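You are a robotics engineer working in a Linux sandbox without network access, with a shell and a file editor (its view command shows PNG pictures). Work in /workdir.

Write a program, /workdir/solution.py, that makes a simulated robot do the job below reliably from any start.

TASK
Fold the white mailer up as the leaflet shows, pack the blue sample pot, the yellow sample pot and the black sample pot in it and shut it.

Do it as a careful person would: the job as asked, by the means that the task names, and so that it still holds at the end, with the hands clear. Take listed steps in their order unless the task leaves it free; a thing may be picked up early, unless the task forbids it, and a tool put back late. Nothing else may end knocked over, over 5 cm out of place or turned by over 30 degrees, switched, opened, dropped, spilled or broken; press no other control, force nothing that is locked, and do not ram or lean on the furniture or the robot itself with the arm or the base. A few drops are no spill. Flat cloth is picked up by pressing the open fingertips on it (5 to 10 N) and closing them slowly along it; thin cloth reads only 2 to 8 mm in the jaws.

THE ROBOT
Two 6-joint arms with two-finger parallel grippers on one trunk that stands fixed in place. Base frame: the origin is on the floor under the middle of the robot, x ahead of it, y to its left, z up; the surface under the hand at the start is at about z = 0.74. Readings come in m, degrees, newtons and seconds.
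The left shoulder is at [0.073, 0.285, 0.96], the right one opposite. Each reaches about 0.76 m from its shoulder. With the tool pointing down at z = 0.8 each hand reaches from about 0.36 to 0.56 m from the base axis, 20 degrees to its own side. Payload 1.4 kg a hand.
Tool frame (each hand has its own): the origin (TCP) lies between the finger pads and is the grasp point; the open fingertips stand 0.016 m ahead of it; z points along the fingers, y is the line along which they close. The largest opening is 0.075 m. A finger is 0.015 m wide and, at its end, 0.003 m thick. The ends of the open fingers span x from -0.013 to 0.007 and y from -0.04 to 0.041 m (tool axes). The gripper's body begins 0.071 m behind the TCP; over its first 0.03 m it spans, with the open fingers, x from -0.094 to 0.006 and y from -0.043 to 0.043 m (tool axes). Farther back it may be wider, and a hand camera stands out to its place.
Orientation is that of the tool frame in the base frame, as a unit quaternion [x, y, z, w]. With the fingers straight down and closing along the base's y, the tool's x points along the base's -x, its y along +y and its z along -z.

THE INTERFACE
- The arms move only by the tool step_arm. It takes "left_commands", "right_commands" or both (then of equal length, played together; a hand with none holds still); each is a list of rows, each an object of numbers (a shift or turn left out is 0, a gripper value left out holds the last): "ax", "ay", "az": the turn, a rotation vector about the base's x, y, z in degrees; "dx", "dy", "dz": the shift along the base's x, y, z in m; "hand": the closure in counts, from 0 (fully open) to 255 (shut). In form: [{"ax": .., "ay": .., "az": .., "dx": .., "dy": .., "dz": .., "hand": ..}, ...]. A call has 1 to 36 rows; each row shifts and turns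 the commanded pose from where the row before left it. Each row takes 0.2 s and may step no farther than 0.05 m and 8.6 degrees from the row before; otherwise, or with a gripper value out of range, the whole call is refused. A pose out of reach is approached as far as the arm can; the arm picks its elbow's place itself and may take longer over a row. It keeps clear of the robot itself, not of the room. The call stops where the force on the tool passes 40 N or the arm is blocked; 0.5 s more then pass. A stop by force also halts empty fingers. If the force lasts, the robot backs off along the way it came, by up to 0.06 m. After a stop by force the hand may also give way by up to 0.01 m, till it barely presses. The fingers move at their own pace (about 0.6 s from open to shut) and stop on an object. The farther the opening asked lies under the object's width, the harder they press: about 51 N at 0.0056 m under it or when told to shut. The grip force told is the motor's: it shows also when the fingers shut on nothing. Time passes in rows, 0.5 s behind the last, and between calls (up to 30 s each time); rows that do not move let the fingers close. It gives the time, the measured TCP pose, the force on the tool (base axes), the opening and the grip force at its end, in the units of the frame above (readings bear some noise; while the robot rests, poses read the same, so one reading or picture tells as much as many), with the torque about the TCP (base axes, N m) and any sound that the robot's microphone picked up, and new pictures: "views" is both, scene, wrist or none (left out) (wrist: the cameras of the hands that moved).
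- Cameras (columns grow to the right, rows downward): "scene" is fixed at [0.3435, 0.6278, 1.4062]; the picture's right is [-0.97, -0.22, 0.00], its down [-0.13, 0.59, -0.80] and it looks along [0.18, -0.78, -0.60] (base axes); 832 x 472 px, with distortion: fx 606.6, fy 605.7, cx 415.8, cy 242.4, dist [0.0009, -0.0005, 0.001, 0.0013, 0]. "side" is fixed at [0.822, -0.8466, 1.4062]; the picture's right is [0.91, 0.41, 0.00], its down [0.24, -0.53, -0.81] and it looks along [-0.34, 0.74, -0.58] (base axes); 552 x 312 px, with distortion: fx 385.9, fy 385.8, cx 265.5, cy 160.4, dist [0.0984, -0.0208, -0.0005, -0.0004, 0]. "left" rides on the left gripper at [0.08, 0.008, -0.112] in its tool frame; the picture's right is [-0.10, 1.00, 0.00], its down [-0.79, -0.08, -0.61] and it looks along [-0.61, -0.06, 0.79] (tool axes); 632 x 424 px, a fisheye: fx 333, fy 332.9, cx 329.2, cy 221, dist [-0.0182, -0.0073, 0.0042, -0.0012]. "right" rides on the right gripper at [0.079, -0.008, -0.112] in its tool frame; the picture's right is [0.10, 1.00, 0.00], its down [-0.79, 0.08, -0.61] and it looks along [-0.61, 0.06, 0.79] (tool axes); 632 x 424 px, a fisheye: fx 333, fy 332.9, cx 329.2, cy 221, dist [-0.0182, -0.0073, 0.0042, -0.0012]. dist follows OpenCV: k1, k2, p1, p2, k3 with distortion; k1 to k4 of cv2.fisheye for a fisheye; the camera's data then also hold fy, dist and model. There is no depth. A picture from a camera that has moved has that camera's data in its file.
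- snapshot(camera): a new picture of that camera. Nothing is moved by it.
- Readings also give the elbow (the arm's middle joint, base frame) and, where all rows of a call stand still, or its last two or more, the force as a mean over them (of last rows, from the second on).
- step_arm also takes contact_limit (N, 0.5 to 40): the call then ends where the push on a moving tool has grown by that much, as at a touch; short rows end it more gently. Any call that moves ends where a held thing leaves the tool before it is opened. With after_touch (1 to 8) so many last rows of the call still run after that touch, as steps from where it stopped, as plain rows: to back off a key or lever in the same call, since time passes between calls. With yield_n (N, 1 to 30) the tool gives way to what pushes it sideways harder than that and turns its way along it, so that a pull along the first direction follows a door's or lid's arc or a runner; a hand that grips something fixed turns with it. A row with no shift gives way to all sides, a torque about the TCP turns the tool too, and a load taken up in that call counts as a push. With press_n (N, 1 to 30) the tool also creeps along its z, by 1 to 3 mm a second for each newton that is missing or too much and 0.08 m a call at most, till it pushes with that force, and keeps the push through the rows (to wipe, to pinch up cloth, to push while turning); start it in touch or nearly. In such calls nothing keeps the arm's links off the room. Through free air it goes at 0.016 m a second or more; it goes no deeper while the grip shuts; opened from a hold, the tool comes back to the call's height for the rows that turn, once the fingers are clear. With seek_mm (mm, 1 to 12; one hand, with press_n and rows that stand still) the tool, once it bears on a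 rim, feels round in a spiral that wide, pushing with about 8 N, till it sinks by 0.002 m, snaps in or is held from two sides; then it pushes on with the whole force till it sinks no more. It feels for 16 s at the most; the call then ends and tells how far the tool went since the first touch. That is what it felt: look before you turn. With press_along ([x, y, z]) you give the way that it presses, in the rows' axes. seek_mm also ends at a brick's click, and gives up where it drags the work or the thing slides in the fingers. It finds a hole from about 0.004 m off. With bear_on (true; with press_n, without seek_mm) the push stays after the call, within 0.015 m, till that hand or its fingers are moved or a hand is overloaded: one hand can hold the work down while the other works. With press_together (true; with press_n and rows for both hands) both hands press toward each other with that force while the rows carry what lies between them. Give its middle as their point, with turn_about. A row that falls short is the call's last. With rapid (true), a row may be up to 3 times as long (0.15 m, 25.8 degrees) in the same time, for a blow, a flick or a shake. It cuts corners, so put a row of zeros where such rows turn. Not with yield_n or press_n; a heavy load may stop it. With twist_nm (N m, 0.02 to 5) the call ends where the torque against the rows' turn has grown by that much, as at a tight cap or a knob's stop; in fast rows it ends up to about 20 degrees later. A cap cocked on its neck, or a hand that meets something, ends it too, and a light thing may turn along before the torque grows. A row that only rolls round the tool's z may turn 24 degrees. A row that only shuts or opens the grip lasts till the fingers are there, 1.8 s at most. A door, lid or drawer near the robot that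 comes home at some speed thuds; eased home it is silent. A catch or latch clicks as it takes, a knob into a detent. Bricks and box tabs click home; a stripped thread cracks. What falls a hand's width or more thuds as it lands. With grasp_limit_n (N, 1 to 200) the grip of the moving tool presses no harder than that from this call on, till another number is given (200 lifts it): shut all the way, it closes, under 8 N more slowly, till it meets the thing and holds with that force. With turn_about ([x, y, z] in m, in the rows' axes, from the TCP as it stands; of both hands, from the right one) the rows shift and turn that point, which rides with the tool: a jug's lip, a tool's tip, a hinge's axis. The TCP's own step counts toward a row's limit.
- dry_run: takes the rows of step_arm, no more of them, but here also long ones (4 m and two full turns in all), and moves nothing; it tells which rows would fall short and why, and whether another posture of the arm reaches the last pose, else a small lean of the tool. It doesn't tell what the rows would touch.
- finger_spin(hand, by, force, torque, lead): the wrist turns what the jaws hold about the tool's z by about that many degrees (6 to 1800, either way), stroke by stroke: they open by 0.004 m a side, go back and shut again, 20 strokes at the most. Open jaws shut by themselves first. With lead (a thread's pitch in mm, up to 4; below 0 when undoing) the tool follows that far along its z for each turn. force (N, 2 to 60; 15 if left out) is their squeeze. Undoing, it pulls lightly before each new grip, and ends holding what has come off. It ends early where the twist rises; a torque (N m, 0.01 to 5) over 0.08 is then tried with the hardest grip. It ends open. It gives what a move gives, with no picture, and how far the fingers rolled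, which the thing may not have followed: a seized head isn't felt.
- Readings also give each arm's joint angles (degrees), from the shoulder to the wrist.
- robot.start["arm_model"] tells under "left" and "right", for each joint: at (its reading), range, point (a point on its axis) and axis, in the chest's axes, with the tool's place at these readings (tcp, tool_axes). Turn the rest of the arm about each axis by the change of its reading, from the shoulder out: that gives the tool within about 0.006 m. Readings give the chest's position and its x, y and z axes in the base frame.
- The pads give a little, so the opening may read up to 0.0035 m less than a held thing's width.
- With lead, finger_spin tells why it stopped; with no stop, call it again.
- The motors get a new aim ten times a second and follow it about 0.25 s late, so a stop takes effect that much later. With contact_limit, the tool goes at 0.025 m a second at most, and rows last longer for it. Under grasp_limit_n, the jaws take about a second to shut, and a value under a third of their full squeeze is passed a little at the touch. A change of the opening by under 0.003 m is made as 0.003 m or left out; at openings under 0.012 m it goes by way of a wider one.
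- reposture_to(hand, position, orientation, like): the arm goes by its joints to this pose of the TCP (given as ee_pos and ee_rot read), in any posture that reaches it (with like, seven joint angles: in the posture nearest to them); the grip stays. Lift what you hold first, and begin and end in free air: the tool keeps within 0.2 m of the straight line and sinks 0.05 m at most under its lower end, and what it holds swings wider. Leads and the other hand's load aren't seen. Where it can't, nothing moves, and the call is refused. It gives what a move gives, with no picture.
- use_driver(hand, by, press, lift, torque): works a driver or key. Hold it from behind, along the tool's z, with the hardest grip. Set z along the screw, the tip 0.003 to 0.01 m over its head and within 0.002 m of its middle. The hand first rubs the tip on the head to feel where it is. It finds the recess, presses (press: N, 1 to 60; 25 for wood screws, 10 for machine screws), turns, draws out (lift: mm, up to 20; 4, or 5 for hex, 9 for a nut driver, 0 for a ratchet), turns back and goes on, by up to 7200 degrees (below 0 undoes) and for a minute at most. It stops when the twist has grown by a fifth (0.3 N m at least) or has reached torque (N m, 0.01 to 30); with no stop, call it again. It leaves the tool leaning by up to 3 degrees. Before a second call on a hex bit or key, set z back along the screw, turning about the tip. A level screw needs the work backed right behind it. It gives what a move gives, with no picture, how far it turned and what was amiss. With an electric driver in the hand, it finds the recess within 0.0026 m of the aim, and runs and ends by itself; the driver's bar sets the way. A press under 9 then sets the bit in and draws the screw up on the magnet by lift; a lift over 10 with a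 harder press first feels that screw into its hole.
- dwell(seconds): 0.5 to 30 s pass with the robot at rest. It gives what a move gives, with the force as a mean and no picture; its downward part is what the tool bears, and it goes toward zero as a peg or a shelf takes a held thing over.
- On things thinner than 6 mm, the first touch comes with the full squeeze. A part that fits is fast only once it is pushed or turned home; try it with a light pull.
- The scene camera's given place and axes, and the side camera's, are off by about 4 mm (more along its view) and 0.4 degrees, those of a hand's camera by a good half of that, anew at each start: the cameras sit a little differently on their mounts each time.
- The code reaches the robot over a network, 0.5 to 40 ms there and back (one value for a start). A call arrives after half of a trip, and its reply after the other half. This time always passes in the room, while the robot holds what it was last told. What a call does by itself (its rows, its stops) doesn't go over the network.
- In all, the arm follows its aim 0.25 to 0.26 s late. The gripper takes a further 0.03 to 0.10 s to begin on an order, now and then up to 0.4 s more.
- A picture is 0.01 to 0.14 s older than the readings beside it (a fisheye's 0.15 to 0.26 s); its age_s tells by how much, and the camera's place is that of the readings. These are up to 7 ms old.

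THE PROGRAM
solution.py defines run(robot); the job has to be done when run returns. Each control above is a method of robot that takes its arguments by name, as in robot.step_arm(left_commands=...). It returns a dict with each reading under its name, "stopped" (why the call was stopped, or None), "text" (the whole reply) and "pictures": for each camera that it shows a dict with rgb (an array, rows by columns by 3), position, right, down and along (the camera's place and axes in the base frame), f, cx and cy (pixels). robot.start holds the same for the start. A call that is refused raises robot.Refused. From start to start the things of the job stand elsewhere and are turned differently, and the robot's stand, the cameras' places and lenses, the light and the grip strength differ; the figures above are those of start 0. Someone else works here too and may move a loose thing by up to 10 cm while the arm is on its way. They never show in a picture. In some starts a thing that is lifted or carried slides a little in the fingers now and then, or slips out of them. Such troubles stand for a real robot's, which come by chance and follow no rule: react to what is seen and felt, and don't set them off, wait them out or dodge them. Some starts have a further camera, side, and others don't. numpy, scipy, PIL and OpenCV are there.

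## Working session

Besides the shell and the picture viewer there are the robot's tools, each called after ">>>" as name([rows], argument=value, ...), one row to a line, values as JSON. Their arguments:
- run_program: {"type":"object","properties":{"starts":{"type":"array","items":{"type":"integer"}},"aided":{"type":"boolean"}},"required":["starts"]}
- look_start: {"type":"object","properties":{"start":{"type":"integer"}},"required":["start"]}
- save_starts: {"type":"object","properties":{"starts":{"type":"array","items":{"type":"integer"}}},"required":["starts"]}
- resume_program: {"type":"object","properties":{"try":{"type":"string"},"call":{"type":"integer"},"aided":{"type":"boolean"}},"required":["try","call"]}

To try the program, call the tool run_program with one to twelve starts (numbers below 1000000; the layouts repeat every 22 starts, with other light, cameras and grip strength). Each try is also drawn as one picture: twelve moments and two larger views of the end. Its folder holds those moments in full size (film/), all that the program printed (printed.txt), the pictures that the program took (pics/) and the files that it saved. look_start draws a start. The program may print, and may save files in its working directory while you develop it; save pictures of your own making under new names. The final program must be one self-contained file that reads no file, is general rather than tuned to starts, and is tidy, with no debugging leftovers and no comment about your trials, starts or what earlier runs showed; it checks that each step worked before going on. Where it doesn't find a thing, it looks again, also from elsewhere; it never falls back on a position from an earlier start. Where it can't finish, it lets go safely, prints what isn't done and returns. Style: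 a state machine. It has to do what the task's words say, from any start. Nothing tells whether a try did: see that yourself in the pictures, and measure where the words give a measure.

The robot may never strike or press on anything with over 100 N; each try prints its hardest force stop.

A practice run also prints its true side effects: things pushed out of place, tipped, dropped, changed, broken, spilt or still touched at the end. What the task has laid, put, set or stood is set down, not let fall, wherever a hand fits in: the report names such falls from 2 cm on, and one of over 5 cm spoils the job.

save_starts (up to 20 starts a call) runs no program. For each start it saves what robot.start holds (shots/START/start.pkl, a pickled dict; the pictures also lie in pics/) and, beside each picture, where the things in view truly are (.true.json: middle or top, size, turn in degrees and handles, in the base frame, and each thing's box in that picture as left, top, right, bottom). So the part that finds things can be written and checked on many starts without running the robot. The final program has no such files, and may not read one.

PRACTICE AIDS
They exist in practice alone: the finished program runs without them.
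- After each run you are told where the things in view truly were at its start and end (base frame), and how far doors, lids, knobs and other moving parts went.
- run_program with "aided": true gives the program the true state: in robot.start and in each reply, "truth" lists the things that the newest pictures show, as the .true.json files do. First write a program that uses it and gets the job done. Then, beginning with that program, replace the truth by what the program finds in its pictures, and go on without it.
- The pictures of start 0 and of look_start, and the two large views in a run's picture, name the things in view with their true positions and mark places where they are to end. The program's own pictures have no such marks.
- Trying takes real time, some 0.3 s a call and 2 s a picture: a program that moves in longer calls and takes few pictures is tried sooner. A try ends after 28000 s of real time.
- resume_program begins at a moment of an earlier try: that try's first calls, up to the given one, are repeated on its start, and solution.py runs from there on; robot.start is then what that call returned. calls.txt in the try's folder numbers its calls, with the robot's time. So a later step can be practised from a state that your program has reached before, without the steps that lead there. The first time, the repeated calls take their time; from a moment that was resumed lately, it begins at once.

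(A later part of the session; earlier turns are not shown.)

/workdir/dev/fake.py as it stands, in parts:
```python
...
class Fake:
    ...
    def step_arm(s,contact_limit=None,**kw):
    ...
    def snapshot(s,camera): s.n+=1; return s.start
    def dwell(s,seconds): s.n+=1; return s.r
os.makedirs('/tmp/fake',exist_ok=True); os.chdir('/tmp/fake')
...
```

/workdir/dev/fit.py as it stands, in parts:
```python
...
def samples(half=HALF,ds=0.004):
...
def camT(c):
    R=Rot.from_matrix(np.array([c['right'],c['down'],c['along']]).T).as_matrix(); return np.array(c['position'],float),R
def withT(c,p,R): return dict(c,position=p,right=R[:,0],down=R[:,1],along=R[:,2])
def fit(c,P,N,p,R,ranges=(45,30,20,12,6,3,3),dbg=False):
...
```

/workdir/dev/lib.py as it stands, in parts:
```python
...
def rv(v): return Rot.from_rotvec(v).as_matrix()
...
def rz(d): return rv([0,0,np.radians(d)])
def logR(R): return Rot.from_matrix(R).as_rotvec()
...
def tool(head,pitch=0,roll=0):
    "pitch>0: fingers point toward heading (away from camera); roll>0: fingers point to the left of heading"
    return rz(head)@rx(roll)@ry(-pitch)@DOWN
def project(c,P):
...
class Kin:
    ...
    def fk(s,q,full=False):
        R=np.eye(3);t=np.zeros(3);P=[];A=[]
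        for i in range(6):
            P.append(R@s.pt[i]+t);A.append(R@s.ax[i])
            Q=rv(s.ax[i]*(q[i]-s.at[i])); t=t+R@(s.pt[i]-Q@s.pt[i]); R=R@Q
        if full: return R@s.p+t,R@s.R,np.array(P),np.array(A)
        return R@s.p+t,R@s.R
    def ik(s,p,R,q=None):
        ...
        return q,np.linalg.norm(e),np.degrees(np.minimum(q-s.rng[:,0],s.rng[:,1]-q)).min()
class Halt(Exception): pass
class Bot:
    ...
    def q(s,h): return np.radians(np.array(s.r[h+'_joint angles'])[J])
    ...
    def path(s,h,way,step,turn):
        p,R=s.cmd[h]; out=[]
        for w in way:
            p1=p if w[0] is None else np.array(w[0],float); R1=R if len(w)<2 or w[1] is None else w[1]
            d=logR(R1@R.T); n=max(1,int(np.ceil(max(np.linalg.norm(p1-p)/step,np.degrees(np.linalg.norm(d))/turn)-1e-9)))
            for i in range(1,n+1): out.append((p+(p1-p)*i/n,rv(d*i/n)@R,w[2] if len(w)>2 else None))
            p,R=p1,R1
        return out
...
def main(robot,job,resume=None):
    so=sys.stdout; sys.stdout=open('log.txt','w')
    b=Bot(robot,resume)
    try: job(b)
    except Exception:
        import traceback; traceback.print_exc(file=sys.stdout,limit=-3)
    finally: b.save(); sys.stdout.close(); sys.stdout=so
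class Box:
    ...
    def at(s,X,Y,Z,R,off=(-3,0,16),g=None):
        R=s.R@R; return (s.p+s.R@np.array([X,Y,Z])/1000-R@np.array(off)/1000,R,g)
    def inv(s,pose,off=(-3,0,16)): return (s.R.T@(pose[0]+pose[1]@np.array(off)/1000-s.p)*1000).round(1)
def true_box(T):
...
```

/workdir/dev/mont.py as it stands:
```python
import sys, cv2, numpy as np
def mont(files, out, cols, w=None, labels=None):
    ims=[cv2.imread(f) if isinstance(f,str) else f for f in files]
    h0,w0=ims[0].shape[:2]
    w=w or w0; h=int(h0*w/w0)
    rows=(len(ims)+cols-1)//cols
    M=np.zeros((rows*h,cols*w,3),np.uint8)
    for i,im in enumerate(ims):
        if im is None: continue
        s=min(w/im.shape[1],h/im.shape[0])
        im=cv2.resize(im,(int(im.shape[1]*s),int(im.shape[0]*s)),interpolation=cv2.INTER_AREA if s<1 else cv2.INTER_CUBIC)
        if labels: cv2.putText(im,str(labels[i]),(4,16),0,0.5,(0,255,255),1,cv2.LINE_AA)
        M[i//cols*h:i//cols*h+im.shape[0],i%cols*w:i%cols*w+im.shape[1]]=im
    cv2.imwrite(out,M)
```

```bash
cd /workdir; cat > dev/cal3.py <<'E'
import sys; sys.path.insert(0,'/workdir/dev')
from fit import *
from scipy.optimize import minimize
def load(run,B=None):
    cmd,kin,v=pickle.loads(list(pickle.load(open(run+'/state.pkl','rb')).values())[-1]); B=B or (v['B'].p,v['B'].R@rz(-90))
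    S=pickle.load(open(run+'/fit.pkl','rb')); out=[]
    for h in('right','left'):
        K=kin[h]; D=[]
        for s in S:
            if s['cam']!=h or 'fit' not in s: continue
            r=s['r']; q=np.radians(np.array(r[h+'_joint angles'])[J]); p=np.array(r[h+'_ee_pos']); R=Rot.from_quat(r[h+'_ee_rot']).as_matrix()
            pf,Rf,P,A=K.fk(q,True); cp,cR=camT(s['pic']); tp,tR=B[0]+B[1]@s['fit'][0],B[1]@s['fit'][1]
            dR=tR@cR.T; tcp=tp+dR@(p-cp)
            com=[(P[1]+P[2])/2,(P[2]+P[3])/2,P[4],p+R@[-.03,0,-.1]]; ms=[1.4,1.,.8,.8]; first=[1,2,3,5]
            M=[sum(np.cross(c-P[j],[0,0,-9.8*m]) for c,m,f in zip(com,ms,first) if j<=f) for j in range(6)]; tau=np.array([a@m for a,m in zip(A,M)])
            Jm=np.vstack([np.cross(A,p-P).T,A.T]); e=np.r_[tcp-p,logR(dR)]
            qc,_,_=K.ik(s['cmd'][h][0]+pf-p,s['cmd'][h][1],q); L=[np.eye(3)]
            for j in range(6): L.append(L[-1]@rv(K.ax[j]*(q[j]-K.at[j])))
            if s['fit'][2]>100 and s['fit'][3]<.6: D.append(dict(e=e,J=Jm,tau=tau,R=R,lag=qc-q,q=q,p=p,P=P,L=L,M=M,B=B[0],q0=K.at))
        out.append(D)
    return out
def tw(d,c,R): # twist at c in axes R -> effect at tcp
    return np.vstack([np.cross(R.T,d['p']-c).T,R])
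def sh(R): return np.vstack([R,0*R])
G={'off':lambda d:d['J'],'camt':lambda d:sh(d['R']),'camr':lambda d:tw(d,d['p']+d['R']@[.08,0,-.112],d['R']),
   'boxt':lambda d:sh(np.eye(3))[:,:2],'boxr':lambda d:tw(d,d['B'],np.eye(3))[:,2:],'baset':lambda d:sh(np.eye(3)),'baser':lambda d:tw(d,d['P'][0],np.eye(3)),
   'linkt':lambda d:np.hstack([sh(d['L'][j]) for j in range(1,6)]),'linkr':lambda d:np.hstack([tw(d,d['P'][j],d['L'][j]) for j in range(1,6)]),
   'g':lambda d:d['J']*d['tau']*[.1,.1,.1,1,1,1],'s':lambda d:d['J']*np.tanh(d['tau']/.05),'f':lambda d:d['J']*np.tanh(d['lag']/.002),'lag':lambda d:d['J']*d['lag']*100,
   'k':lambda d:d['J']*(d['q']-d['q0']),'h':lambda d:np.hstack([d['J']*np.sin(d['q']),d['J']*np.cos(d['q'])]),'h2':lambda d:np.hstack([d['J']*np.sin(2*d['q']),d['J']*np.cos(2*d['q'])]),
   'h4':lambda d:np.hstack([d['J']*np.sin(4*d['q']),d['J']*np.cos(4*d['q'])]),
   'flex':lambda d:np.array([tw(d,d['P'][j],np.eye(3))@d['M'][j]*[.1,.1,.1,1,1,1][j] for j in range(6)]).T}
if __name__=='__main__':
  sets=load('runs/022_start4')
  for D in sets:
    W=np.tile([1e3,1e3,1e3,300,300,300],len(D)); y=np.concatenate([d['e'] for d in D])*W
    Ks=[(lambda X:X@X.T)(np.vstack([f(d) for d in D])*W[:,None]) for f in G.values()]
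    from scipy.linalg import block_diag
    Ks+=[block_diag(*[(lambda X:X@X.T)(d['J'][:,j:j+1]*W[:6,None]) for d in D]) for j in range(6)]+[np.diag(np.tile([1e6,1e6,1e6,0,0,0],len(D))),np.diag(np.tile([0,0,0,9e4,9e4,9e4],len(D)))]
    def nll(t):
        C=sum(np.exp(2*a)*K for a,K in zip(t,Ks))+1e-3*np.eye(len(y)); Ci=np.linalg.inv(C); al=Ci@y
        return .5*(y@al+np.linalg.slogdet(C)[1]),np.array([np.exp(2*a)*((Ci*K).sum()-al@K@al) for a,K in zip(t,Ks)])
    r=minimize(nll,np.full(len(Ks),-6.),jac=True,method='L-BFGS-B',bounds=[(-11,-2)]*len(Ks))
    print({k:round(float(np.exp(a))*1000,1) for k,a in zip(list(G)+['n0','n1','n2','n3','n4','n5','nt','nr'],r.x)})
    C=sum(np.exp(2*a)*K for a,K in zip(r.x,Ks))+1e-3*np.eye(len(y)); Ci=np.linalg.inv(C); al=Ci@y
    E=np.array([np.linalg.solve(Ci[6*i:6*i+6,6*i:6*i+6],al[6*i:6*i+6])/W[:6] for i in range(len(D))])*[1e3,1e3,1e3,57,57,57]; print(np.sqrt((E**2).mean(0)).round(2))
    for (k,f),a in zip(G.items(),r.x):
        if np.exp(a)>.001: print('  ',k,(np.exp(2*a)*(np.vstack([f(d) for d in D])*W[:,None]).T@al*1000).round(1))
E
python3 dev/cal3.py
```

```text
{'off': 18.2, 'camt': 3.5, 'camr': 2.7, 'boxt': 8.9, 'boxr': 0.1, 'baset': 1.9, 'baser': 16.0, 'linkt': 1.7, 'linkr': 0.0, 'g': 1.5, 's': 1.5, 'f': 0.0, 'lag': 1.6, 'k': 0.0, 'h': 0.0, 'h2': 0.0, 'h4': 0.7, 'flex': 0.0, 'n0': 0.0, 'n1': 0.0, 'n2': 0.9, 'n3': 3.2, 'n4': 0.0, 'n5': 0.0, 'nt': 1.3, 'nr': 2.5}
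[1.77 1.59 1.14 0.19 0.23 0.17]
   off [ 0.2 26.3  1.5 29.5 -2.6 -8.1]
   camt [ 2.1 -2.9 -4.4]
   camr [-3.4 -1.3  0. ]
   boxt [12.1  0.8]
   baset [ 0.5  0.  -1.1]
   baser [ -7.4 -23.6   0.2]
   linkt [-1.8 -0.5 -0.9  0.3  0.2 -1.9 -1.4 -0.4  1.1 -0.5 -0.1  1.7 -0.6  0.1  1.1]
   g [ 0.  -0.4  0.   0.9 -0.1  0.1]
   s [0.  0.2 0.  1.4 0.9 1.4]
   lag [-1.7 -0.8 -2.1  0.1 -0.2 -1.7]
{'off': 11.4, 'camt': 1.2, 'camr': 1.5, 'boxt': 1.7, 'boxr': 0.2, 'baset': 2.5, 'baser': 10.9, 'linkt': 0.2, 'linkr': 0.9, 'g': 3.2, 's': 2.3, 'f': 0.0, 'lag': 2.1, 'k': 2.4, 'h': 0.7, 'h2': 0.0, 'h4': 0.0, 'flex': 0.0, 'n0': 1.0, 'n1': 0.0, 'n2': 0.0, 'n3': 0.0, 'n4': 0.0, 'n5': 0.0, 'nt': 0.4, 'nr': 1.6}
[0.44 0.71 0.54 0.12 0.1  0.12]
   off [  0.1   5.1   0.1  -4.3   1.3 -25. ]
   camt [-1.6  0.9  0.9]
   camr [ 2.  -0.2  0.3]
   boxt [ 0.1 -1.3]
   baset [ 0.2 -3.  -2.4]
   baser [  5.1 -16.2  -0.1]
   g [0.  3.1 0.3 2.1 0.2 0.1]
   s [0.  0.2 0.  3.1 1.9 0.9]
   lag [-4.9 -0.5 -0.5 -0.1 -0.6 -0.5]
   k [-1.6  1.  -3.1 -2.4 -0.7  0.2]
```

```bash
cd /workdir; cat > dev/t.py <<'E'
import sys; sys.path.insert(0,'/workdir/dev')
from cal3 import *
from mont import *
S=pickle.load(open('runs/022_start4/fit.pkl','rb')); ims=[];lab=[]
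F=np.vstack([HALF,HALF[::-1]*[-1,1]]); F=np.vstack([np.linspace(a,b,6) for a,b in zip(F[:-1],F[1:])]); F=np.c_[F,np.full(len(F),.003)]
for s in S:
    if s['n'] in(4,16,19,31,40,58):
        im=s['pic']['rgb'][...,::-1].copy(); q=project(withT(s['pic'],*s['fit'][:2]),F)
        for a in q: cv2.circle(im,tuple(map(int,a*8)),8,(0,0,255),-1,cv2.LINE_AA,3)
        ims.append(im); lab.append(str(s['n']))
mont(ims,'dev/m1.png',3,600,lab)
E
python3 dev/t.py
```

```text
(no output)
```

View /workdir/dev/m1.png

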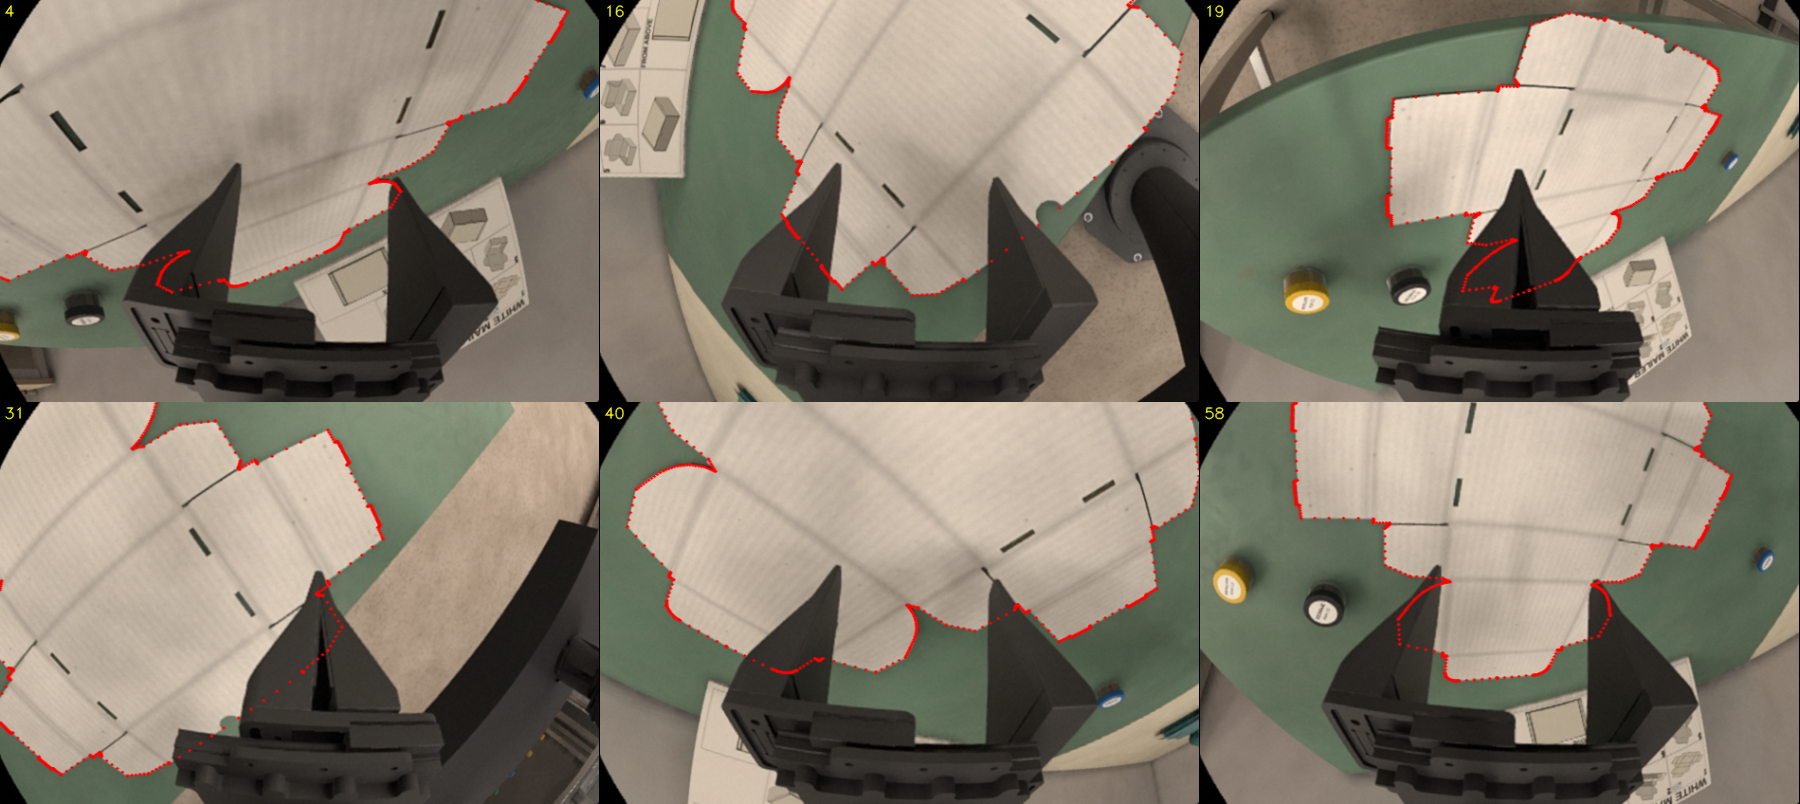

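```bash
cd /workdir; cat > dev/cal4.py <<'E'
import sys; sys.path.insert(0,'/workdir/dev')
from cal3 import *
def study(run,B=None):
  cmd,kin,v=pickle.loads(list(pickle.load(open(run+'/state.pkl','rb')).values())[-1])
  for h,D in zip(('right','left'),load(run,B)):
    K=kin[h]; W=np.array([1e3,1e3,1e3,300,300,300])
    pri=dict(off=[.03]*6,base=[.006]*3+[.02]*3,cam=[.003]*3+[.004]*3,g=[.003]*6,s=[.003]*6,lag=[.3]*6,k=[.02]*6,ecc=[.02]*12,link=[.003]*15)
    def err(x,d,keys):
        X={k:np.zeros(len(p)) for k,p in pri.items()}; i=0
        for k in keys: X[k]=x[i:i+len(pri[k])]*pri[k]; i+=len(pri[k])
        q=d['q']+X['off']+X['g']*d['tau']+X['s']*np.tanh(d['tau']/.05)+X['lag']*d['lag']+X['k']*(d['q']-d['q0'])+X['ecc'][:6]*np.sin(d['q'])+X['ecc'][6:]*np.cos(d['q'])
        p0,R0=K.fk(d['q']); p,R=K.fk(q); p=p+d['p']-p0; R=R@R0.T@d['R']
        p=p+sum(d['L'][j+1]@X['link'][3*j:3*j+3] for j in range(5))
        Q=rv(X['base'][3:]); p=d['P'][0]+Q@(p-d['P'][0])+X['base'][:3]; R=Q@R
        p=p+R@X['cam'][:3]; R=R@rv(X['cam'][3:])
        return (np.r_[p-d['p']-d['e'][:3],logR(R@(rv(d['e'][3:])@d['R']).T)])*W
    for keys in(['off','cam'],['off','base','cam'],['off','base','cam','g','s','lag'],['off','cam','g','s','lag','k'],['off','cam','g','s','lag','ecc'],['off','base','cam','g','s','lag','link'],list(pri)):
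        n=sum(len(pri[k]) for k in keys)
        r=least_squares(lambda x:np.r_[np.concatenate([err(x,d,keys) for d in D]),x*.7],np.zeros(n),max_nfev=5)
        Jm=r.jac; H=Jm@np.linalg.solve(Jm.T@Jm,Jm.T); E=np.array([np.linalg.solve(np.eye(6)-H[6*i:6*i+6,6*i:6*i+6],r.fun[6*i:6*i+6])/W for i in range(len(D))])*[1e3,1e3,1e3,57,57,57]
        print(h,keys,np.sqrt((E**2).mean(0)).round(2))
    i=0
    for k in keys: print('    ',k,(r.x[i:i+len(pri[k])]*pri[k]*1000).round(1)); i+=len(pri[k])
    if h=='right': print(E.round(1))
study('runs/022_start4')
E
python3 dev/cal4.py
```

```text
right ['off', 'cam'] [2.76 3.1  2.04 0.24 0.41 0.32]
right ['off', 'base', 'cam'] [2.57 2.51 1.46 0.21 0.3  0.19]
right ['off', 'base', 'cam', 'g', 's', 'lag'] [1.69 1.85 1.2  0.26 0.24 0.17]
right ['off', 'cam', 'g', 's', 'lag', 'k'] [1.9  2.03 2.1  0.37 0.28 0.34]
right ['off', 'cam', 'g', 's', 'lag', 'ecc'] [2.   1.98 2.27 0.38 0.31 0.35]
right ['off', 'base', 'cam', 'g', 's', 'lag', 'link'] [1.63 1.4  1.2  0.23 0.27 0.17]
right ['off', 'base', 'cam', 'g', 's', 'lag', 'k', 'ecc', 'link'] [1.54 1.31 1.55 0.28 0.31 0.21]
     off [ -2.9  14.7  -2.2  24.1  21.8 -10.2]
     base [ 13.9   2.2  -2.4  -6.5 -23.   11.5]
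     cam [ 1.7 -2.3 -2.8 -4.3 -1.9 -0.1]
     g [ 0.   1.4 -0.1  2.5 -0.4  0.1]
     s [-0.   0.1 -0.   2.   0.8  0.9]
     lag [-208.9 -100.9 -294.5  -62.3   22.2 -200.3]
     k [ 0.9  2.7 -3.7  0.9 -0.6  1.5]
     ecc [ -7.6  -3.6  -7.3  11.4 -24.2  -2.6  -7.8   3.7 -17.5   4.2  -1.8  -0.3]
     link [-2.7 -0.9 -0.7 -0.5 -0.2 -4.4 -3.4 -1.2  2.3  0.  -0.   1.4 -0.3  1.   4. ]
[[-1.   2.6 -0.8 -0.4 -0.1 -0.5]
 [ 0.  -1.   0.2  0.1  0.2  0.3]
 [ 0.6  1.6 -0.5  0.1  0.  -0.1]
 [ 0.2 -1.5 -0.6  0.   0.1 -0.1]
 [ 2.2  1.   0.8 -1.1  0.6 -0. ]
 [ 1.7 -1.   0.9  0.1 -0.1  0.4]
 [-0.5  0.7  0.3 -0.   0.1  0.1]
 [ 0.8 -1.   0.6  0.  -0.1 -0.2]
 [ 0.5  0.2  0.4  0.  -0.1  0.1]
 [-1.  -1.3 -1.6 -0.1  0.3 -0.2]
 [-0.4 -0.4 -1.7  0.1  0.3 -0. ]
 [-0.2 -2.  -0.9  0.3 -0.2  0.2]
 [ 3.   0.4 -3.7 -0.6  0.8 -0.4]
 [-5.5 -3.  -4.4 -0.1  0.7 -0.2]
 [-0.3 -1.   1.5  0.1 -0.6  0.1]
 [-0.7  1.3 -0.3 -0.  -0.2 -0. ]
 [ 0.9  0.6  0.7  0.2 -0.4 -0.4]
 [-0.1  1.2 -0.1 -0.  -0.2 -0.2]
 [ 2.   0.1  2.   0.2 -0.1  0. ]
 [ 0.3 -0.6 -0.2  0.5  0.2  0.2]
 [-1.4  1.3 -2.7 -0.3  0.1 -0.1]
 [ 1.8  0.7  1.5  0.1 -0.   0.1]
 [ 0.3  1.5  1.   0.1 -0.3  0.1]
 [-1.8  2.2  2.5 -0.1 -0.2 -0.1]
 [ 0.4 -0.7  0.1  0.2 -0.  -0. ]
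 [ 0.3 -1.   0.3  0.1 -0.  -0.1]
 [-0.9 -0.8 -0.5 -0.1  0.1  0.2]
 [-0.5  0.6  0.   0.1 -0.1  0. ]]
left ['off', 'cam'] [0.98 1.24 1.34 0.23 0.23 0.25]
left ['off', 'base', 'cam'] [0.73 1.18 0.63 0.16 0.17 0.14]
left ['off', 'base', 'cam', 'g', 's', 'lag'] [0.51 0.71 0.56 0.12 0.1  0.11]
left ['off', 'cam', 'g', 's', 'lag', 'k'] [0.74 0.84 1.42 0.23 0.17 0.29]
left ['off', 'cam', 'g', 's', 'lag', 'ecc'] [0.86 0.85 1.38 0.24 0.18 0.28]
left ['off', 'base', 'cam', 'g', 's', 'lag', 'link'] [0.44 0.71 0.6  0.11 0.11 0.11]
left ['off', 'base', 'cam', 'g', 's', 'lag', 'k', 'ecc', 'link'] [0.37 0.76 0.61 0.14 0.1  0.12]
     off [  6.6  -1.2   8.1  -6.5   4.5 -18.9]
     base [  0.8  -4.4  -2.7   5.3 -17.2  -2.5]
     cam [-1.7  0.7  0.2  2.3 -0.7  0.3]
     g [-0.   0.  -0.8  0.3 -0.1 -0. ]
     s [-0.  -0.   0.1  2.5  1.3 -0. ]
     lag [-542.1  -56.3  -41.6  -21.7  -39.3  -82.7]
     k [-0.3 -0.4 -8.  -2.1  0.1  6.6]
     ecc [-5.7  4.3 -4.5 -1.9 -3.1 -7.8 -5.4  8.8  1.   8.3  3.  -3.1]
     link [ 0.1 -0.1 -0.7 -0.2  0.1  0.7 -0.2  0.2 -0.5 -0.4  0.3 -0.3 -0.3  0.4 -0.2]
```

```bash
cd /workdir; cp dev/lib.py dev/lib_old.py; python3 - <<'E'
s=open('dev/lib.py').read()
a=s.index('class Halt'); z=s.index('import sys\ndef main')
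new='''class Arm(Kin):
    "kinematics plus a linear model of true pose minus read pose"
    SIG=np.r_[[.025]*6,[.008]*3,[.015]*3,[.001]*3,[.003]*3,[.003]*3,[.25]*6,[.001]*12,[.0025]*3,[.004]*3]
    def __init__(s,start,side):
        Kin.__init__(s,start,side); s.x=np.zeros(len(s.SIG)); s.C=np.diag(s.SIG**2)
    def feats(s,q,lag=np.zeros(6),cam=False):
        p,R,P,A=s.fk(q,True); Jm=np.vstack([np.cross(A,p-P).T,A.T]); I=np.eye(3)
        com=[(P[1]+P[2])/2,(P[2]+P[3])/2,P[4],p+R@[-.03,0,-.1]]
        tau=np.array([A[j]@sum(np.cross(c-P[j],[0,0,-9.8*m]) for c,m,f in zip(com,(1.4,1,.8,.8),(1,2,3,5)) if j<=f) for j in range(6)])
        sh=lambda Q:np.vstack([Q,0*Q]); tw=lambda c,Q:np.vstack([np.cross(Q.T,p-c).T,Q])
        L=[I]
        for j in range(4): L.append(L[-1]@rv(s.ax[j]*(q[j]-s.at[j])))
        return np.hstack([Jm,sh(I),tw(P[0],I),(Jm*tau)[:,1:4]*[1,1,3],(Jm*tau)[:,3:],(Jm*np.tanh(tau/.05))[:,3:],Jm*lag]+[sh(Q) for Q in L[1:]]+[sh(R)*cam,tw(p+R@[.08,0,-.112],R)*cam])
    def jac(s,q):
        p,R,P,A=s.fk(q,True); return np.vstack([np.cross(A,p-P).T,A.T])
    def true(s,p,R,q,lag=np.zeros(6)):
        e=s.feats(q,lag)@s.x; return p+e[:3],rv(e[3:])@R
    def read(s,p,R,q):
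        p1,R1=p,R
        for it in range(2):
            q=s.ik(p1,R1,q)[0]; e=s.feats(q)@s.x; p1,R1=p-e[:3],rv(-e[3:])@R
        return p1,R1,q
    def learn(s,q,lag,e):
        H=s.feats(q,lag,True); N=np.diag([.0008]*3+[.002]*3)**2; S=H@s.C@H.T+N; y=e-H@s.x
        G=s.C@H.T@np.linalg.inv(S); s.x=s.x+G@y; s.C=s.C-G@H@s.C; return y
STIFF=np.array([75,75,75,11,11,10.])
class Halt(Exception): pass
H2=('left','right')
class Bot:
    "aim: wanted true pose; cmd: commanded pose in the readings' frame"
    def __init__(s,robot,resume=None):
        s.robot=robot; s.r=robot.start; s.n=0; s.hist={}; s.shots=[]; s.rec=[]; s.truth=s.r.get('truth')
        if resume:
            st=pickle.load(open(f'/workdir/runs/{resume[0]}/state.pkl','rb'))
            s.hist={k:v for k,v in st.items() if k<=resume[1]}; s.n=resume[1]
            s.cmd,s.kin,s.v=pickle.loads(s.hist[s.n])
            if 'left_ee_pos' not in s.r: s.r=s.v['r']
        else:
            s.kin={h:Arm(s.r,h) for h in H2}
            s.cmd={h:s.reading(h) for h in H2}; s.v={}
    def reading(s,h): return np.array(s.r[h+'_ee_pos']),Rot.from_quat(s.r[h+'_ee_rot']).as_matrix()
    def err(s,h):
        p,R=s.reading(h); return np.r_[s.cmd[h][0]-p,logR(s.cmd[h][1]@R.T)]
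    def lag(s,h):
        Jm=s.kin[h].jac(s.q(h)); return np.clip(np.linalg.solve(Jm.T@Jm+1e-4*np.eye(6),Jm.T@s.err(h)),-.012,.012)
    def pose(s,h): return s.kin[h].true(*s.reading(h),s.q(h),s.lag(h))
    def aim(s,h): return s.kin[h].true(*s.cmd[h],s.kin[h].ik(*s.cmd[h],s.q(h))[0])
    def q(s,h): return np.radians(np.array(s.r[h+'_joint angles'])[J])
    def force(s,h): return np.array(s.r[h+'_ft_force'])
    def note(s):
        s.v['r']={k:v for k,v in s.r.items() if k not in('pictures','truth')}
        s.hist[s.n]=pickle.dumps((s.cmd,s.kin,s.v))
    def save(s):
        s.note(); pickle.dump(s.hist,open('state.pkl','wb')); pickle.dump(s.shots,open('shots.pkl','wb')); pickle.dump(s.rec,open('rec.pkl','wb'))
    def snap(s,cam):
        s.note(); r=s.robot.snapshot(camera=cam); s.n+=1; s.truth=r.get('truth')
        c=r['pictures'][cam]; s.shots.append(dict(n=s.n,cam=cam,pic=c,truth=s.truth,r={k:v for k,v in s.r.items() if k not in('pictures','truth','text')},cmd=dict(s.cmd),pose={h:s.pose(h) for h in H2},view=s.view(cam,c)))
        return c
    def view(s,cam,c):
        "camera pose after calibration"
        p=np.array(c['position'],float); R=Rot.from_matrix(np.array([c['right'],c['down'],c['along']]).T).as_matrix()
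        if cam not in H2: return p,R
        e=s.kin[cam].feats(s.q(cam),s.lag(cam),True)@s.kin[cam].x; t=s.reading(cam)[0]; Q=rv(e[3:]); return t+e[:3]+Q@(p-t),Q@R
    def angles(s,*cams):
        T={}
        for c in cams or('scene',):
            s.snap(c)
            for t in s.truth: T[t['name'].replace('white mailer','').strip()]=t
        b=T.get('')
        print(f'  #{s.n} box',b and (b['centre'],b['yaw'],b['tilt']),{''.join(w[0] for w in k.split()):round(t['now']) for k,t in sorted(T.items()) if abs(t.get('now',0))>0.6})
        return T
    def path(s,h,way,step,turn):
        p,R=s.aim(h); out=[]; q=s.q(h)
        for w in way:
            p1=p if w[0] is None else np.array(w[0],float); R1=R if len(w)<2 or w[1] is None else w[1]
            d=logR(R1@R.T); n=max(1,int(np.ceil(max(np.linalg.norm(p1-p)/(w[3] if len(w)>3 else step),np.degrees(np.linalg.norm(d))/turn)-1e-3)))
            for i in range(1,n+1):
                a,B,q=s.kin[h].read(p+(p1-p)*i/n,rv(d*i/n)@R,q); out.append((a,B,w[2] if len(w)>2 else None))
            p,R=p1,R1
        return out
    def go(s,left=None,right=None,step=0.03,turn=7.5,quiet=False,**kw):
        P={h:s.path(h,w,step,turn) for h,w in(('left',left),('right',right)) if w}
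        n=max(map(len,P.values()))
        for h in P: P[h]+=[P[h][-1]]*(n-len(P[h]))
        for a in range(0,n,36):
            s.note(); args={}; c0=dict(s.cmd)
            for h in P:
                rows=[];p,R=s.cmd[h]
                for p1,R1,g in P[h][a:a+36]:
                    d=p1-p; w=np.degrees(logR(R1@R.T)); row=dict(zip(('dx','dy','dz','ax','ay','az'),map(float,np.r_[d,w])))
                    if g is not None: row['hand']=int(g)
                    rows.append(row); p,R=p1,R1
                args[h+'_commands']=rows; s.cmd[h]=(p,R)
            s.r=s.robot.step_arm(**args,**kw); s.n+=1
            extra=[l for l in s.r['text'].split('\\n') if l and not l.startswith(('stops so far','time_s','left_','right_','chest','left joints','right joints'))]
            if s.r['stopped']: s.cmd={h:s.reading(h) for h in H2}
            s.rec.append(dict(n=s.n,hands=list(P),cmd=dict(s.cmd),r={k:v for k,v in s.r.items() if k not in('pictures','truth','text')}))
            if not quiet or extra:
                B=s.v.get('B'); f=lambda v:'('+' '.join(f'{x:.0f}' for x in v)+')'
                print(f'#{s.n}',*[f'{h[0]} {f(B.inv(s.pose(h)))} e={f(-B.R.T@s.err(h)[:3]*1000)} F={f(B.R.T@s.force(h))} w={s.r[h+"_gripper_width"]*1000:.1f}' for h in P],*[e[:160] for e in extra])
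            if 'out of reach' in s.r['text']: print(extra); raise Halt('reach')
            if s.r['stopped']: break
        return s.r['stopped']
    def rel(s,h,d,g=None,**kw): return s.go(**{h:[(s.aim(h)[0]+d,None,g)]},**kw)
    def one(s,h,way,**kw): return s.go(**{h:way},**kw)
    def load(s,h,way,F,off=(-3,0,16)):
        "the aim that presses with force F at the fingertip"
        p,R=way[:2]; K=s.kin[h]; Jm=K.jac(K.ik(p,R,s.q(h))[0]); F=np.array(F,float)
        d=Jm@(Jm.T@np.r_[F,np.cross(R@np.array(off)/1000,F)]/STIFF); return (p+d[:3],rv(d[3:])@R)+tuple(way[2:])
'''
open('dev/lib.py','w').write(s[:a]+new+s[z:])
s=open('dev/fake.py').read()
s=s.replace("def dwell(s,seconds): s.n+=1; return s.r","def dwell(s,seconds): s.n+=1; return s.r")
open('dev/fake.py','w').write(s)
E
cat > dev/mv.py <<'E'
from lib import *
from fit import samples,fit,camT
def wait(b,s):
    b.note(); b.r=b.robot.dwell(seconds=s); b.n+=1
def hold(b,h,n=14,rows=8,d=(0,0,-1)):
    b.note(); b.r=b.robot.step_arm(**{h+'_commands':[{} for _ in range(rows)]},press_n=n,press_along=list(d),bear_on=True); b.n+=1
    b.cmd[h]=b.reading(h); print(f'#{b.n} hold',h,b.pose(h)[0],b.force(h),b.r['stopped'])
def learn(b,h,B):
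    P,N=samples(); wait(b,.5); c=b.snap(h); p,R=b.view(h,c); Q=B.R@rz(-90)
    if b.robot.__class__.__name__=='Fake': return
    wide=np.trace(b.kin[h].C[:6,:6])>.0022
    p1,R1,n,e,_=fit(c,P,N,Q.T@(p-B.p),Q.T@R,ranges=(45,30,30,20,20,12,6,3,3) if wide else (20,12,6,3,3))
    cp,cR=camT(c); dR=Q@R1@cR.T; t=b.reading(h)[0]; y=0
    if n>100 and e<.5: y=b.kin[h].learn(b.q(h),b.lag(h),np.r_[B.p+Q@p1+dR@(t-cp)-t,logR(dR)])
    print('learn',h,n,round(e,2),(y*np.array([1e3,1e3,1e3,57,57,57])).round(1))
CAL=[(0,60,130,40,0,0),(-90,40,70,90,25,-15),(-100,0,90,10,10,20),(-20,-10,60,120,25,15),(40,30,70,60,30,0),(100,110,60,20,25,-20),(110,100,90,100,10,-25),(0,190,50,90,20,0),(-60,150,100,70,-15,10),(0,170,60,10,15,20),(30,80,60,135,15,-10),(-60,80,70,-15,0,0)]
def calibrate(b,B):
    b.go(left=[([0.27,0.38,0.93],tool(0))],right=[([0.27,-0.38,0.93],tool(0))],quiet=True)
    for h,m in(('right',1),('left',-1)):
        for k,(X,Y,Z,hd,pi,ro) in enumerate(CAL):
            b.one(h,[B.at(X,-m*Y,Z,tool(m*hd,pi,m*ro),g=255*(k%2))],quiet=True); learn(b,h,B)
        b.one(h,[([0.3,-m*.35,0.9],tool(0))],quiet=True)
E
cat > solution.py <<'E'
import sys; sys.path.insert(0,'/workdir/dev')
from lib import *
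from mv import *
def run(robot): main(robot,job)
def job(b):
    B=true_box(b.r['truth']); b.v['B']=B
    calibrate(b,B); print('CALIBRATED',b.n)
    H=tool(-65,22); L=tool(90,28,-14)
    b.go(left=[B.at(35,45,90,H,g=255),B.at(35,45,14,H)],right=[B.at(-131,-40,90,L,g=255),B.at(-131,-40,16,L)])
    b.go(left=[B.at(35,45,3,H),b.load('left',B.at(35,45,3,H),[0,0,-15])],right=[B.at(-131,-40,-3,L)],step=.005)
    y=-40; z=-2
    b.angles('side'); b.snap('right')
    b.one('right',[B.at(-112,y,z,L)],step=0.008)
    b.one('right',[B.at(-61.5-52*np.cos(t),y,z+56*np.sin(t),L) for t in np.radians([8,16,24,32,40])])
    b.angles('side')
    def arc(t,r=42): 
        t=np.radians(t); return B.at(-61.5-r*np.cos(t)-4*np.sin(t),y,r*np.sin(t)-3*np.cos(t),L)
    for top in(90,120,150,170,180):
        b.one('right',[arc(t) for t in range(60,top+1,10)],quiet=True); b.angles('side')
        b.one('right',[arc(t) for t in range(top,39,-10)]+[B.at(-135,y,40,L)],quiet=True); b.angles('side')
    b.one('right',[arc(t) for t in range(60,181,10)]); wait(b,20); b.angles('side')
    b.one('right',[arc(t) for t in range(180,39,-10)]+[B.at(-135,y,40,L)]); b.angles('side')
    wait(b,30); b.angles('side')
    wait(b,30); wait(b,30); b.angles('side')
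E
python3 dev/fake.py 4
```

```text
calls 112 okREACH 39 left (np.float64(1.2764874773055794), 12, array([ 36.,  63.,  30.,  87.,  90., -19.]), array([0.4408, 0.0394, 0.886 ]))
REACH 48 left (np.float64(-103.05352759648333), 14, array([ 39.,  73.,  25.,  88.,  67., -96.]), array([ 0.4142, -0.0212,  0.8128]))
REACH 51 left (np.float64(-68.94258197742307), 0, array([ 38.,  74.,  24.,  88.,  65., -90.]), array([ 0.4205, -0.018 ,  0.8138]))
REACH 69 left (np.float64(-17.326008611493727), 16, array([  28.,   49.,   71.,   59.,   72., -118.]), array([0.4815, 0.0543, 0.8145]))
```

```bash
cd /workdir; python3 - <<'E'
s=open('dev/mv.py').read()
s=s.replace("""            b.one(h,[B.at(X,-m*Y,Z,tool(m*hd,pi,m*ro),g=255*(k%2))],quiet=True); learn(b,h,B)""",
"""            w=B.at(X,-m*Y,Z,tool(m*hd,pi,m*ro),g=255*(k%2)); q,e,mg=b.kin[h].ik(*w[:2])
            if e>1e-4 or mg<5: print('skip',h,k); continue
            b.one(h,[w],quiet=True); learn(b,h,B)""")
s=s.replace("(0,60,130,40,0,0)","(-20,70,110,40,5,0)").replace("(-20,-10,60,120,25,15)","(-20,-10,60,115,25,-15)").replace("(30,80,60,135,15,-10)","(30,80,60,125,15,-20)")
open('dev/mv.py','w').write(s)
E
python3 dev/fake.py 4; grep skip /tmp/fake/log.txt
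```

```text
calls 112 ok
```

>>> run_program(starts=[4], aided=true)

```text
start 4: the program ran to its end; ended at 261 s after 112 calls; force stops 0; side effects: sample box is still touched; picture: runs/023_start4/film.png
truly, at the start (base frame, m): white mailer middle [0.427, -0.021, 0.741], turned -105.0 degrees; blue sample pot middle [0.575, 0.373, 0.752], turned 164.0 degrees; white mailer inside top [0.431, -0.022, 0.743], turned -105.0 degrees; yellow sample pot middle [0.455, -0.353, 0.752], turned 140.0 degrees; black sample pot middle [0.515, -0.263, 0.752], turned 137.0 degrees; white mailer right inner wall middle [0.377, -0.209, 0.741], turned to 0.0 degrees (shut 90.0, open 0.0); white mailer right wall top middle [0.386, -0.176, 0.741], turned to 0.0 degrees (shut 90.0, open 0.0); white mailer left front ear middle [0.369, 0.116, 0.741], turned to -0.0 degrees (shut 90.0, open 0.0); white mailer right outer wall middle [0.395, -0.142, 0.741], turned to 0.0 degrees (shut 90.0, open 0.0); white mailer right front ear middle [0.308, -0.111, 0.741], turned to -0.0 degrees (shut 90.0, open 0.0); white mailer front wall middle [0.338, 0.003, 0.741], turned to 0.0 degrees (shut 90.0, open 0.0); white mailer right back ear middle [0.486, -0.158, 0.741], turned to 0.0 degrees (shut 90.0, open 0.0); white mailer left outer wall middle [0.459, 0.1, 0.741], turned to 0.0 degrees (shut 90.0, open 0.0); white mailer left wall top middle [0.468, 0.133, 0.741], turned to 0.0 degrees (shut 90.0, open 0.0); white mailer left inner wall middle [0.477, 0.166, 0.741], turned to 0.0 degrees (shut 90.0, open 0.0); white mailer back wall middle [0.517, -0.045, 0.741], turned to -0.0 degrees (shut 90.0, open 0.0)
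truly, at the end (base frame, m): white mailer middle [0.428, -0.022, 0.741], turned -105.0 degrees; blue sample pot middle [0.575, 0.373, 0.752], turned 164.0 degrees; white mailer inside top [0.432, -0.023, 0.743], turned -105.0 degrees; yellow sample pot middle [0.455, -0.353, 0.752], turned 140.0 degrees; black sample pot middle [0.515, -0.263, 0.752], turned 137.0 degrees; white mailer left outer wall middle [0.46, 0.099, 0.742], turned to 0.0 degrees (shut 90.0, open 0.0); white mailer back wall middle [0.518, -0.045, 0.741], turned to 0.0 degrees (shut 90.0, open 0.0); white mailer front wall middle [0.338, 0.002, 0.742], turned to 0.0 degrees (shut 90.0, open 0.0); white mailer left back ear middle [0.546, 0.069, 0.742], turned to 0.0 degrees (shut 90.0, open 0.0); white mailer right front ear middle [0.309, -0.112, 0.742], turned to -0.0 degrees (shut 90.0, open 0.0); white mailer left wall top middle [0.469, 0.133, 0.742], turned to -0.0 degrees (shut 90.0, open 0.0); white mailer left front ear middle [0.369, 0.115, 0.742], turned to 0.0 degrees (shut 90.0, open 0.0); white mailer left inner wall middle [0.477, 0.166, 0.742], turned to -0.0 degrees (shut 90.0, open 0.0); white mailer left lid wing middle [0.634, 0.033, 0.741], turned to 0.0 degrees (shut 90.0, open 0.0); white mailer lid middle [0.606, -0.068, 0.742], turned to -0.0 degrees (shut 90.0, open 0.0); white mailer right outer wall middle [0.396, -0.142, 0.742], turned to 0.0 degrees (shut 90.0, open 0.0)
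truly, parts that move: white mailer right inner wall turns from 90 (shut) to 0 (open) degrees: 0 at the start, 0 to 0 on the way, -0 at the end; white mailer right wall top turns from 90 (shut) to 0 (open) degrees: 0 at the start, 0 to 0 on the way, -0 at the end; white mailer left front ear turns from 90 (shut) to 0 (open) degrees: -0 at the start, -0 to -0 on the way, 0 at the end; white mailer right outer wall turns from 90 (shut) to 0 (open) degrees: 0 at the start, 0 to 0 on the way, 0 at the end; white mailer right front ear turns from 90 (shut) to 0 (open) degrees: -0 at the start, -0 to -0 on the way, -0 at the end; white mailer front wall turns from 90 (shut) to 0 (open) degrees: 0 at the start, 0 to 0.1 on the way, 0 at the end; white mailer right back ear turns from 90 (shut) to 0 (open) degrees: 0 at the start, 0 to 0 on the way, 0 at the end; white mailer left outer wall turns from 90 (shut) to 0 (open) degrees: 0 at the start, 0 to 0 on the way, 0 at the end
```

```bash
cd /workdir; python3 dev/v.py -c 4 -w 380 -s=24:40
```

```text
/workdir/runs/023_start4
learn right 206 0.2 [-0.5 -9.4  1.8 -2.2  1.4  0.4]
learn right 187 0.09 [ 3.1 -5.4 -2.8 -0.5  0.4  0.5]
learn right 242 0.19 [-1.6 -1.4 -2.4 -0.3 -0.6  0.1]
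learn right 158 0.12 [-2.1 -1.6  0.3  0.3  0.1  0.4]
learn right 240 0.21 [ 0.3  1.9 -0.6  0.2  0.5  0.2]
learn right 154 0.22 [-0.1  2.6 -1.7  0.3  0.2  0. ]
learn right 247 0.18 [-0.1  2.1 -0.5 -0.2  0.2  0.1]
learn right 264 0.13 [ 0.9  0.8 -0.6  0.  -0.1  0.1]
learn right 218 0.18 [ 1.7  1.5 -0.4  0.1 -0.2 -0.2]
learn right 234 0.21 [-1.1 -1.3 -1.2 -0.   0.1 -0.2]
learn right 203 0.25 [ 1.4  0.  -0.2  0.   0.  -0.2]
learn right 230 0.25 [-0.9 -0.1 -0.5  0.2 -0.2 -0.1]
learn left 212 0.25 [ 2.8 -3.  -2.8  1.  -0.7 -1.4]
learn left 157 0.11 [-0.1 -0.2  1.5  0.1 -0.2 -0.2]
learn left 226 0.24 [ 0.1 -0.4 -1.7 -0.1 -0.4 -0.2]
learn left 156 0.15 [-0.8  1.2  1.2 -0.4 -0.1 -0.2]
learn left 220 0.24 [ 0.1 -1.4  0.7  0.   0.3 -0.1]
learn left 154 0.22 [ 0.1  1.4 -1.  -0.1  0.4  0.1]
learn left 274 0.18 [-0.7 -1.5  0.1  0.1  0.1 -0.2]
learn left 265 0.19 [-0.3  0.  -0.1 -0.1 -0.1 -0. ]
learn left 201 0.15 [ 0.9 -0.6 -0.8 -0.3 -0.1  0.1]
learn left 208 0.25 [-0.8 -0.2 -0.3 -0.1  0.1 -0.1]
learn left 189 0.21 [ 0.8  0.2  0.4 -0.  -0.   0.1]
learn left 249 0.3 [ 0.3  1.3 -1.  -0.4 -0.1 -0.2]
CALIBRATED 75
#76 l (38 44 16) e=(3 -1 2) F=(-3 2 2) w=0.0 r (-131 -38 18) e=(-0 2 2) F=(0 1 1) w=0.0
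#77 l (35 45 2) e=(48 -19 61) F=(-3 1 19) w=0.0 r (-131 -38 5) e=(0 2 8) F=(-1 -4 8) w=0.0
  #78 box ([0.427, -0.021, 0.741], -105.0, 0) {}
#80 r (-130 -38 4) e=(-16 1 7) F=(-7 -7 14) w=0.0
#81 r (-107 -42 31) e=(-4 -1 -3) F=(1 3 -2) w=0.0
  #82 box ([0.427, -0.021, 0.741], -105.0, 0) {}
  #84 box ([0.427, -0.021, 0.741], -105.0, 0) {}
  #86 box ([0.427, -0.021, 0.741], -105.0, 0) {}
  #88 box ([0.427, -0.021, 0.741], -105.0, 0) {}
  #90 box ([0.427, -0.021, 0.741], -105.0, 0) {}
  #92 box ([0.427, -0.021, 0.741], -105.0, 0) {}
  #94 box ([0.427, -0.021, 0.741], -105.0, 0) {}
  #96 box ([0.427, -0.021, 0.741], -105.0, 0) {}
  #98 box ([0.427, -0.021, 0.741], -105.0, 0) {}
  #100 box ([0.427, -0.021, 0.741], -105.0, 0) {}
  #102 box ([0.427, -0.021, 0.741], -105.0, 0) {}
#103 r (-23 -43 8) e=(-3 -3 4) F=(-5 -6 5) w=0.0
  #105 box ([0.428, -0.021, 0.741], -105.0, 0) {}
#106 r (-134 -39 40) e=(1 1 0) F=(2 3 -1) w=0.0
  #107 box ([0.428, -0.021, 0.741], -105.0, 0) {}
  #109 box ([0.428, -0.021, 0.741], -105.0, 0) {}
  #112 box ([0.428, -0.022, 0.741], -105.0, 0) {}
```

```bash
cd /workdir; cat > solution.py <<'E'
import sys; sys.path.insert(0,'/workdir/dev')
from lib import *
from mv import *
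def run(robot): main(robot,job,resume=('023_start4',75))
def job(b):
    B=b.v['B']
    H=tool(-65,22); L=tool(90,28,-4); y=-40
    b.go(left=[B.at(35,45,90,H,g=255),B.at(35,45,14,H)],right=[B.at(-132,y,90,L,g=255),B.at(-132,y,16,L)])
    b.go(left=[B.at(35,45,3,H),b.load('left',B.at(35,45,3,H),[0,0,-12])],right=[B.at(-132,y,-2,L)],step=.005)
    z=B.inv(b.pose('right'))[2]
    ld=lambda X,Z,fx,fz: b.load('right',B.at(X,y,Z,L),B.R@[fx,0,fz])
    b.one('right',[ld(-130,z,0,-1),ld(-126,z,4,-1)],step=0.008)
    b.one('right',[ld(-63.5-63*np.cos(t),z+63*np.sin(t),4*np.cos(t)+np.sin(t),np.cos(t)-2*np.sin(t)) for t in np.radians([5,10,17,24,32,40])])
    b.angles('side')
    def arc(t,r=42): 
        t=np.radians(t); return B.at(-61.5-r*np.cos(t)-4*np.sin(t),y,z+r*np.sin(t)-3*np.cos(t),L)
    for top in(90,120,150,170,180):
        b.one('right',[arc(t) for t in range(60,top+1,10)],quiet=True); b.angles('side')
        b.one('right',[arc(t) for t in range(top,39,-10)]+[B.at(-135,y,40,L)],quiet=True); b.angles('side')
    b.one('right',[arc(t) for t in range(60,181,10)]); wait(b,20); b.angles('side')
    b.one('right',[arc(t) for t in range(180,39,-10)]+[B.at(-135,y,40,L)]); b.angles('side')
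    wait(b,30); b.angles('side')
    wait(b,30); wait(b,30); b.angles('side')
E
python3 dev/fake.py 4
```

```text
calls 110 ok
```

>>> resume_program(try="023_start4", call=75, aided=true)

```text
start 4: the program ran to its end; ended at 261 s after 35 calls; force stops 0; side effects: sample box is still touched; picture: runs/024_start4/film.png
truly, at the start (base frame, m): white mailer middle [0.427, -0.021, 0.741], turned -105.0 degrees; blue sample pot middle [0.575, 0.373, 0.752], turned 164.0 degrees; white mailer inside top [0.431, -0.022, 0.743], turned -105.0 degrees; yellow sample pot middle [0.455, -0.353, 0.752], turned 140.0 degrees; black sample pot middle [0.515, -0.263, 0.752], turned 137.0 degrees; white mailer right inner wall middle [0.377, -0.209, 0.741], turned to 0.0 degrees (shut 90.0, open 0.0); white mailer right wall top middle [0.386, -0.176, 0.741], turned to 0.0 degrees (shut 90.0, open 0.0); white mailer left front ear middle [0.369, 0.116, 0.741], turned to -0.0 degrees (shut 90.0, open 0.0); white mailer right outer wall middle [0.395, -0.142, 0.741], turned to 0.0 degrees (shut 90.0, open 0.0); white mailer right front ear middle [0.308, -0.111, 0.741], turned to -0.0 degrees (shut 90.0, open 0.0); white mailer front wall middle [0.338, 0.003, 0.741], turned to 0.0 degrees (shut 90.0, open 0.0); white mailer right back ear middle [0.486, -0.158, 0.741], turned to 0.0 degrees (shut 90.0, open 0.0); white mailer left outer wall middle [0.459, 0.1, 0.741], turned to 0.0 degrees (shut 90.0, open 0.0); white mailer left wall top middle [0.468, 0.133, 0.741], turned to 0.0 degrees (shut 90.0, open 0.0); white mailer left inner wall middle [0.477, 0.166, 0.741], turned to 0.0 degrees (shut 90.0, open 0.0); white mailer back wall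 middle [0.517, -0.045, 0.741], turned to -0.0 degrees (shut 90.0, open 0.0)
truly, at the end (base frame, m): white mailer middle [0.429, -0.023, 0.741], turned -104.0 degrees; blue sample pot middle [0.575, 0.373, 0.752], turned 164.0 degrees; white mailer inside top [0.433, -0.024, 0.743], turned -104.0 degrees; yellow sample pot middle [0.455, -0.353, 0.752], turned 140.0 degrees; black sample pot middle [0.515, -0.263, 0.752], turned 137.0 degrees; white mailer left outer wall middle [0.459, 0.099, 0.742], turned to 0.0 degrees (shut 90.0, open 0.0); white mailer back wall middle [0.519, -0.045, 0.741], turned to 0.0 degrees (shut 90.0, open 0.0); white mailer front wall middle [0.339, 0.0, 0.742], turned to 0.9 degrees (shut 90.0, open 0.0); white mailer left back ear middle [0.546, 0.069, 0.742], turned to 0.0 degrees (shut 90.0, open 0.0); white mailer right front ear middle [0.311, -0.114, 0.742], turned to -0.0 degrees (shut 90.0, open 0.0); white mailer left wall top middle [0.467, 0.133, 0.742], turned to -0.0 degrees (shut 90.0, open 0.0); white mailer left front ear middle [0.368, 0.113, 0.742], turned to -0.0 degrees (shut 90.0, open 0.0); white mailer left inner wall middle [0.475, 0.166, 0.742], turned to -0.0 degrees (shut 90.0, open 0.0); white mailer left lid wing middle [0.634, 0.035, 0.741], turned to 0.0 degrees (shut 90.0, open 0.0); white mailer lid middle [0.608, -0.067, 0.742], turned to -0.0 degrees (shut 90.0, open 0.0); white mailer right outer wall middle [0.399, -0.144, 0.742], turned to 0.0 degrees (shut 90.0, open 0.0)
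truly, parts that move: white mailer right inner wall turns from 90 (shut) to 0 (open) degrees: 0 at the start, 0 to 0 on the way, 0 at the end; white mailer right wall top turns from 90 (shut) to 0 (open) degrees: 0 at the start, 0 to 0 on the way, -0 at the end; white mailer left front ear turns from 90 (shut) to 0 (open) degrees: -0 at the start, -0 to -0 on the way, -0 at the end; white mailer right outer wall turns from 90 (shut) to 0 (open) degrees: 0 at the start, 0 to 0 on the way, 0 at the end; white mailer right front ear turns from 90 (shut) to 0 (open) degrees: -0 at the start, -0 to -0 on the way, -0 at the end; white mailer front wall turns from 90 (shut) to 0 (open) degrees: 0 at the start, 0 to 1 on the way, 0.9 at the end; white mailer right back ear turns from 90 (shut) to 0 (open) degrees: 0 at the start, 0 to 0 on the way, 0 at the end; white mailer left outer wall turns from 90 (shut) to 0 (open) degrees: 0 at the start, 0 to 0 on the way, 0 at the end
```

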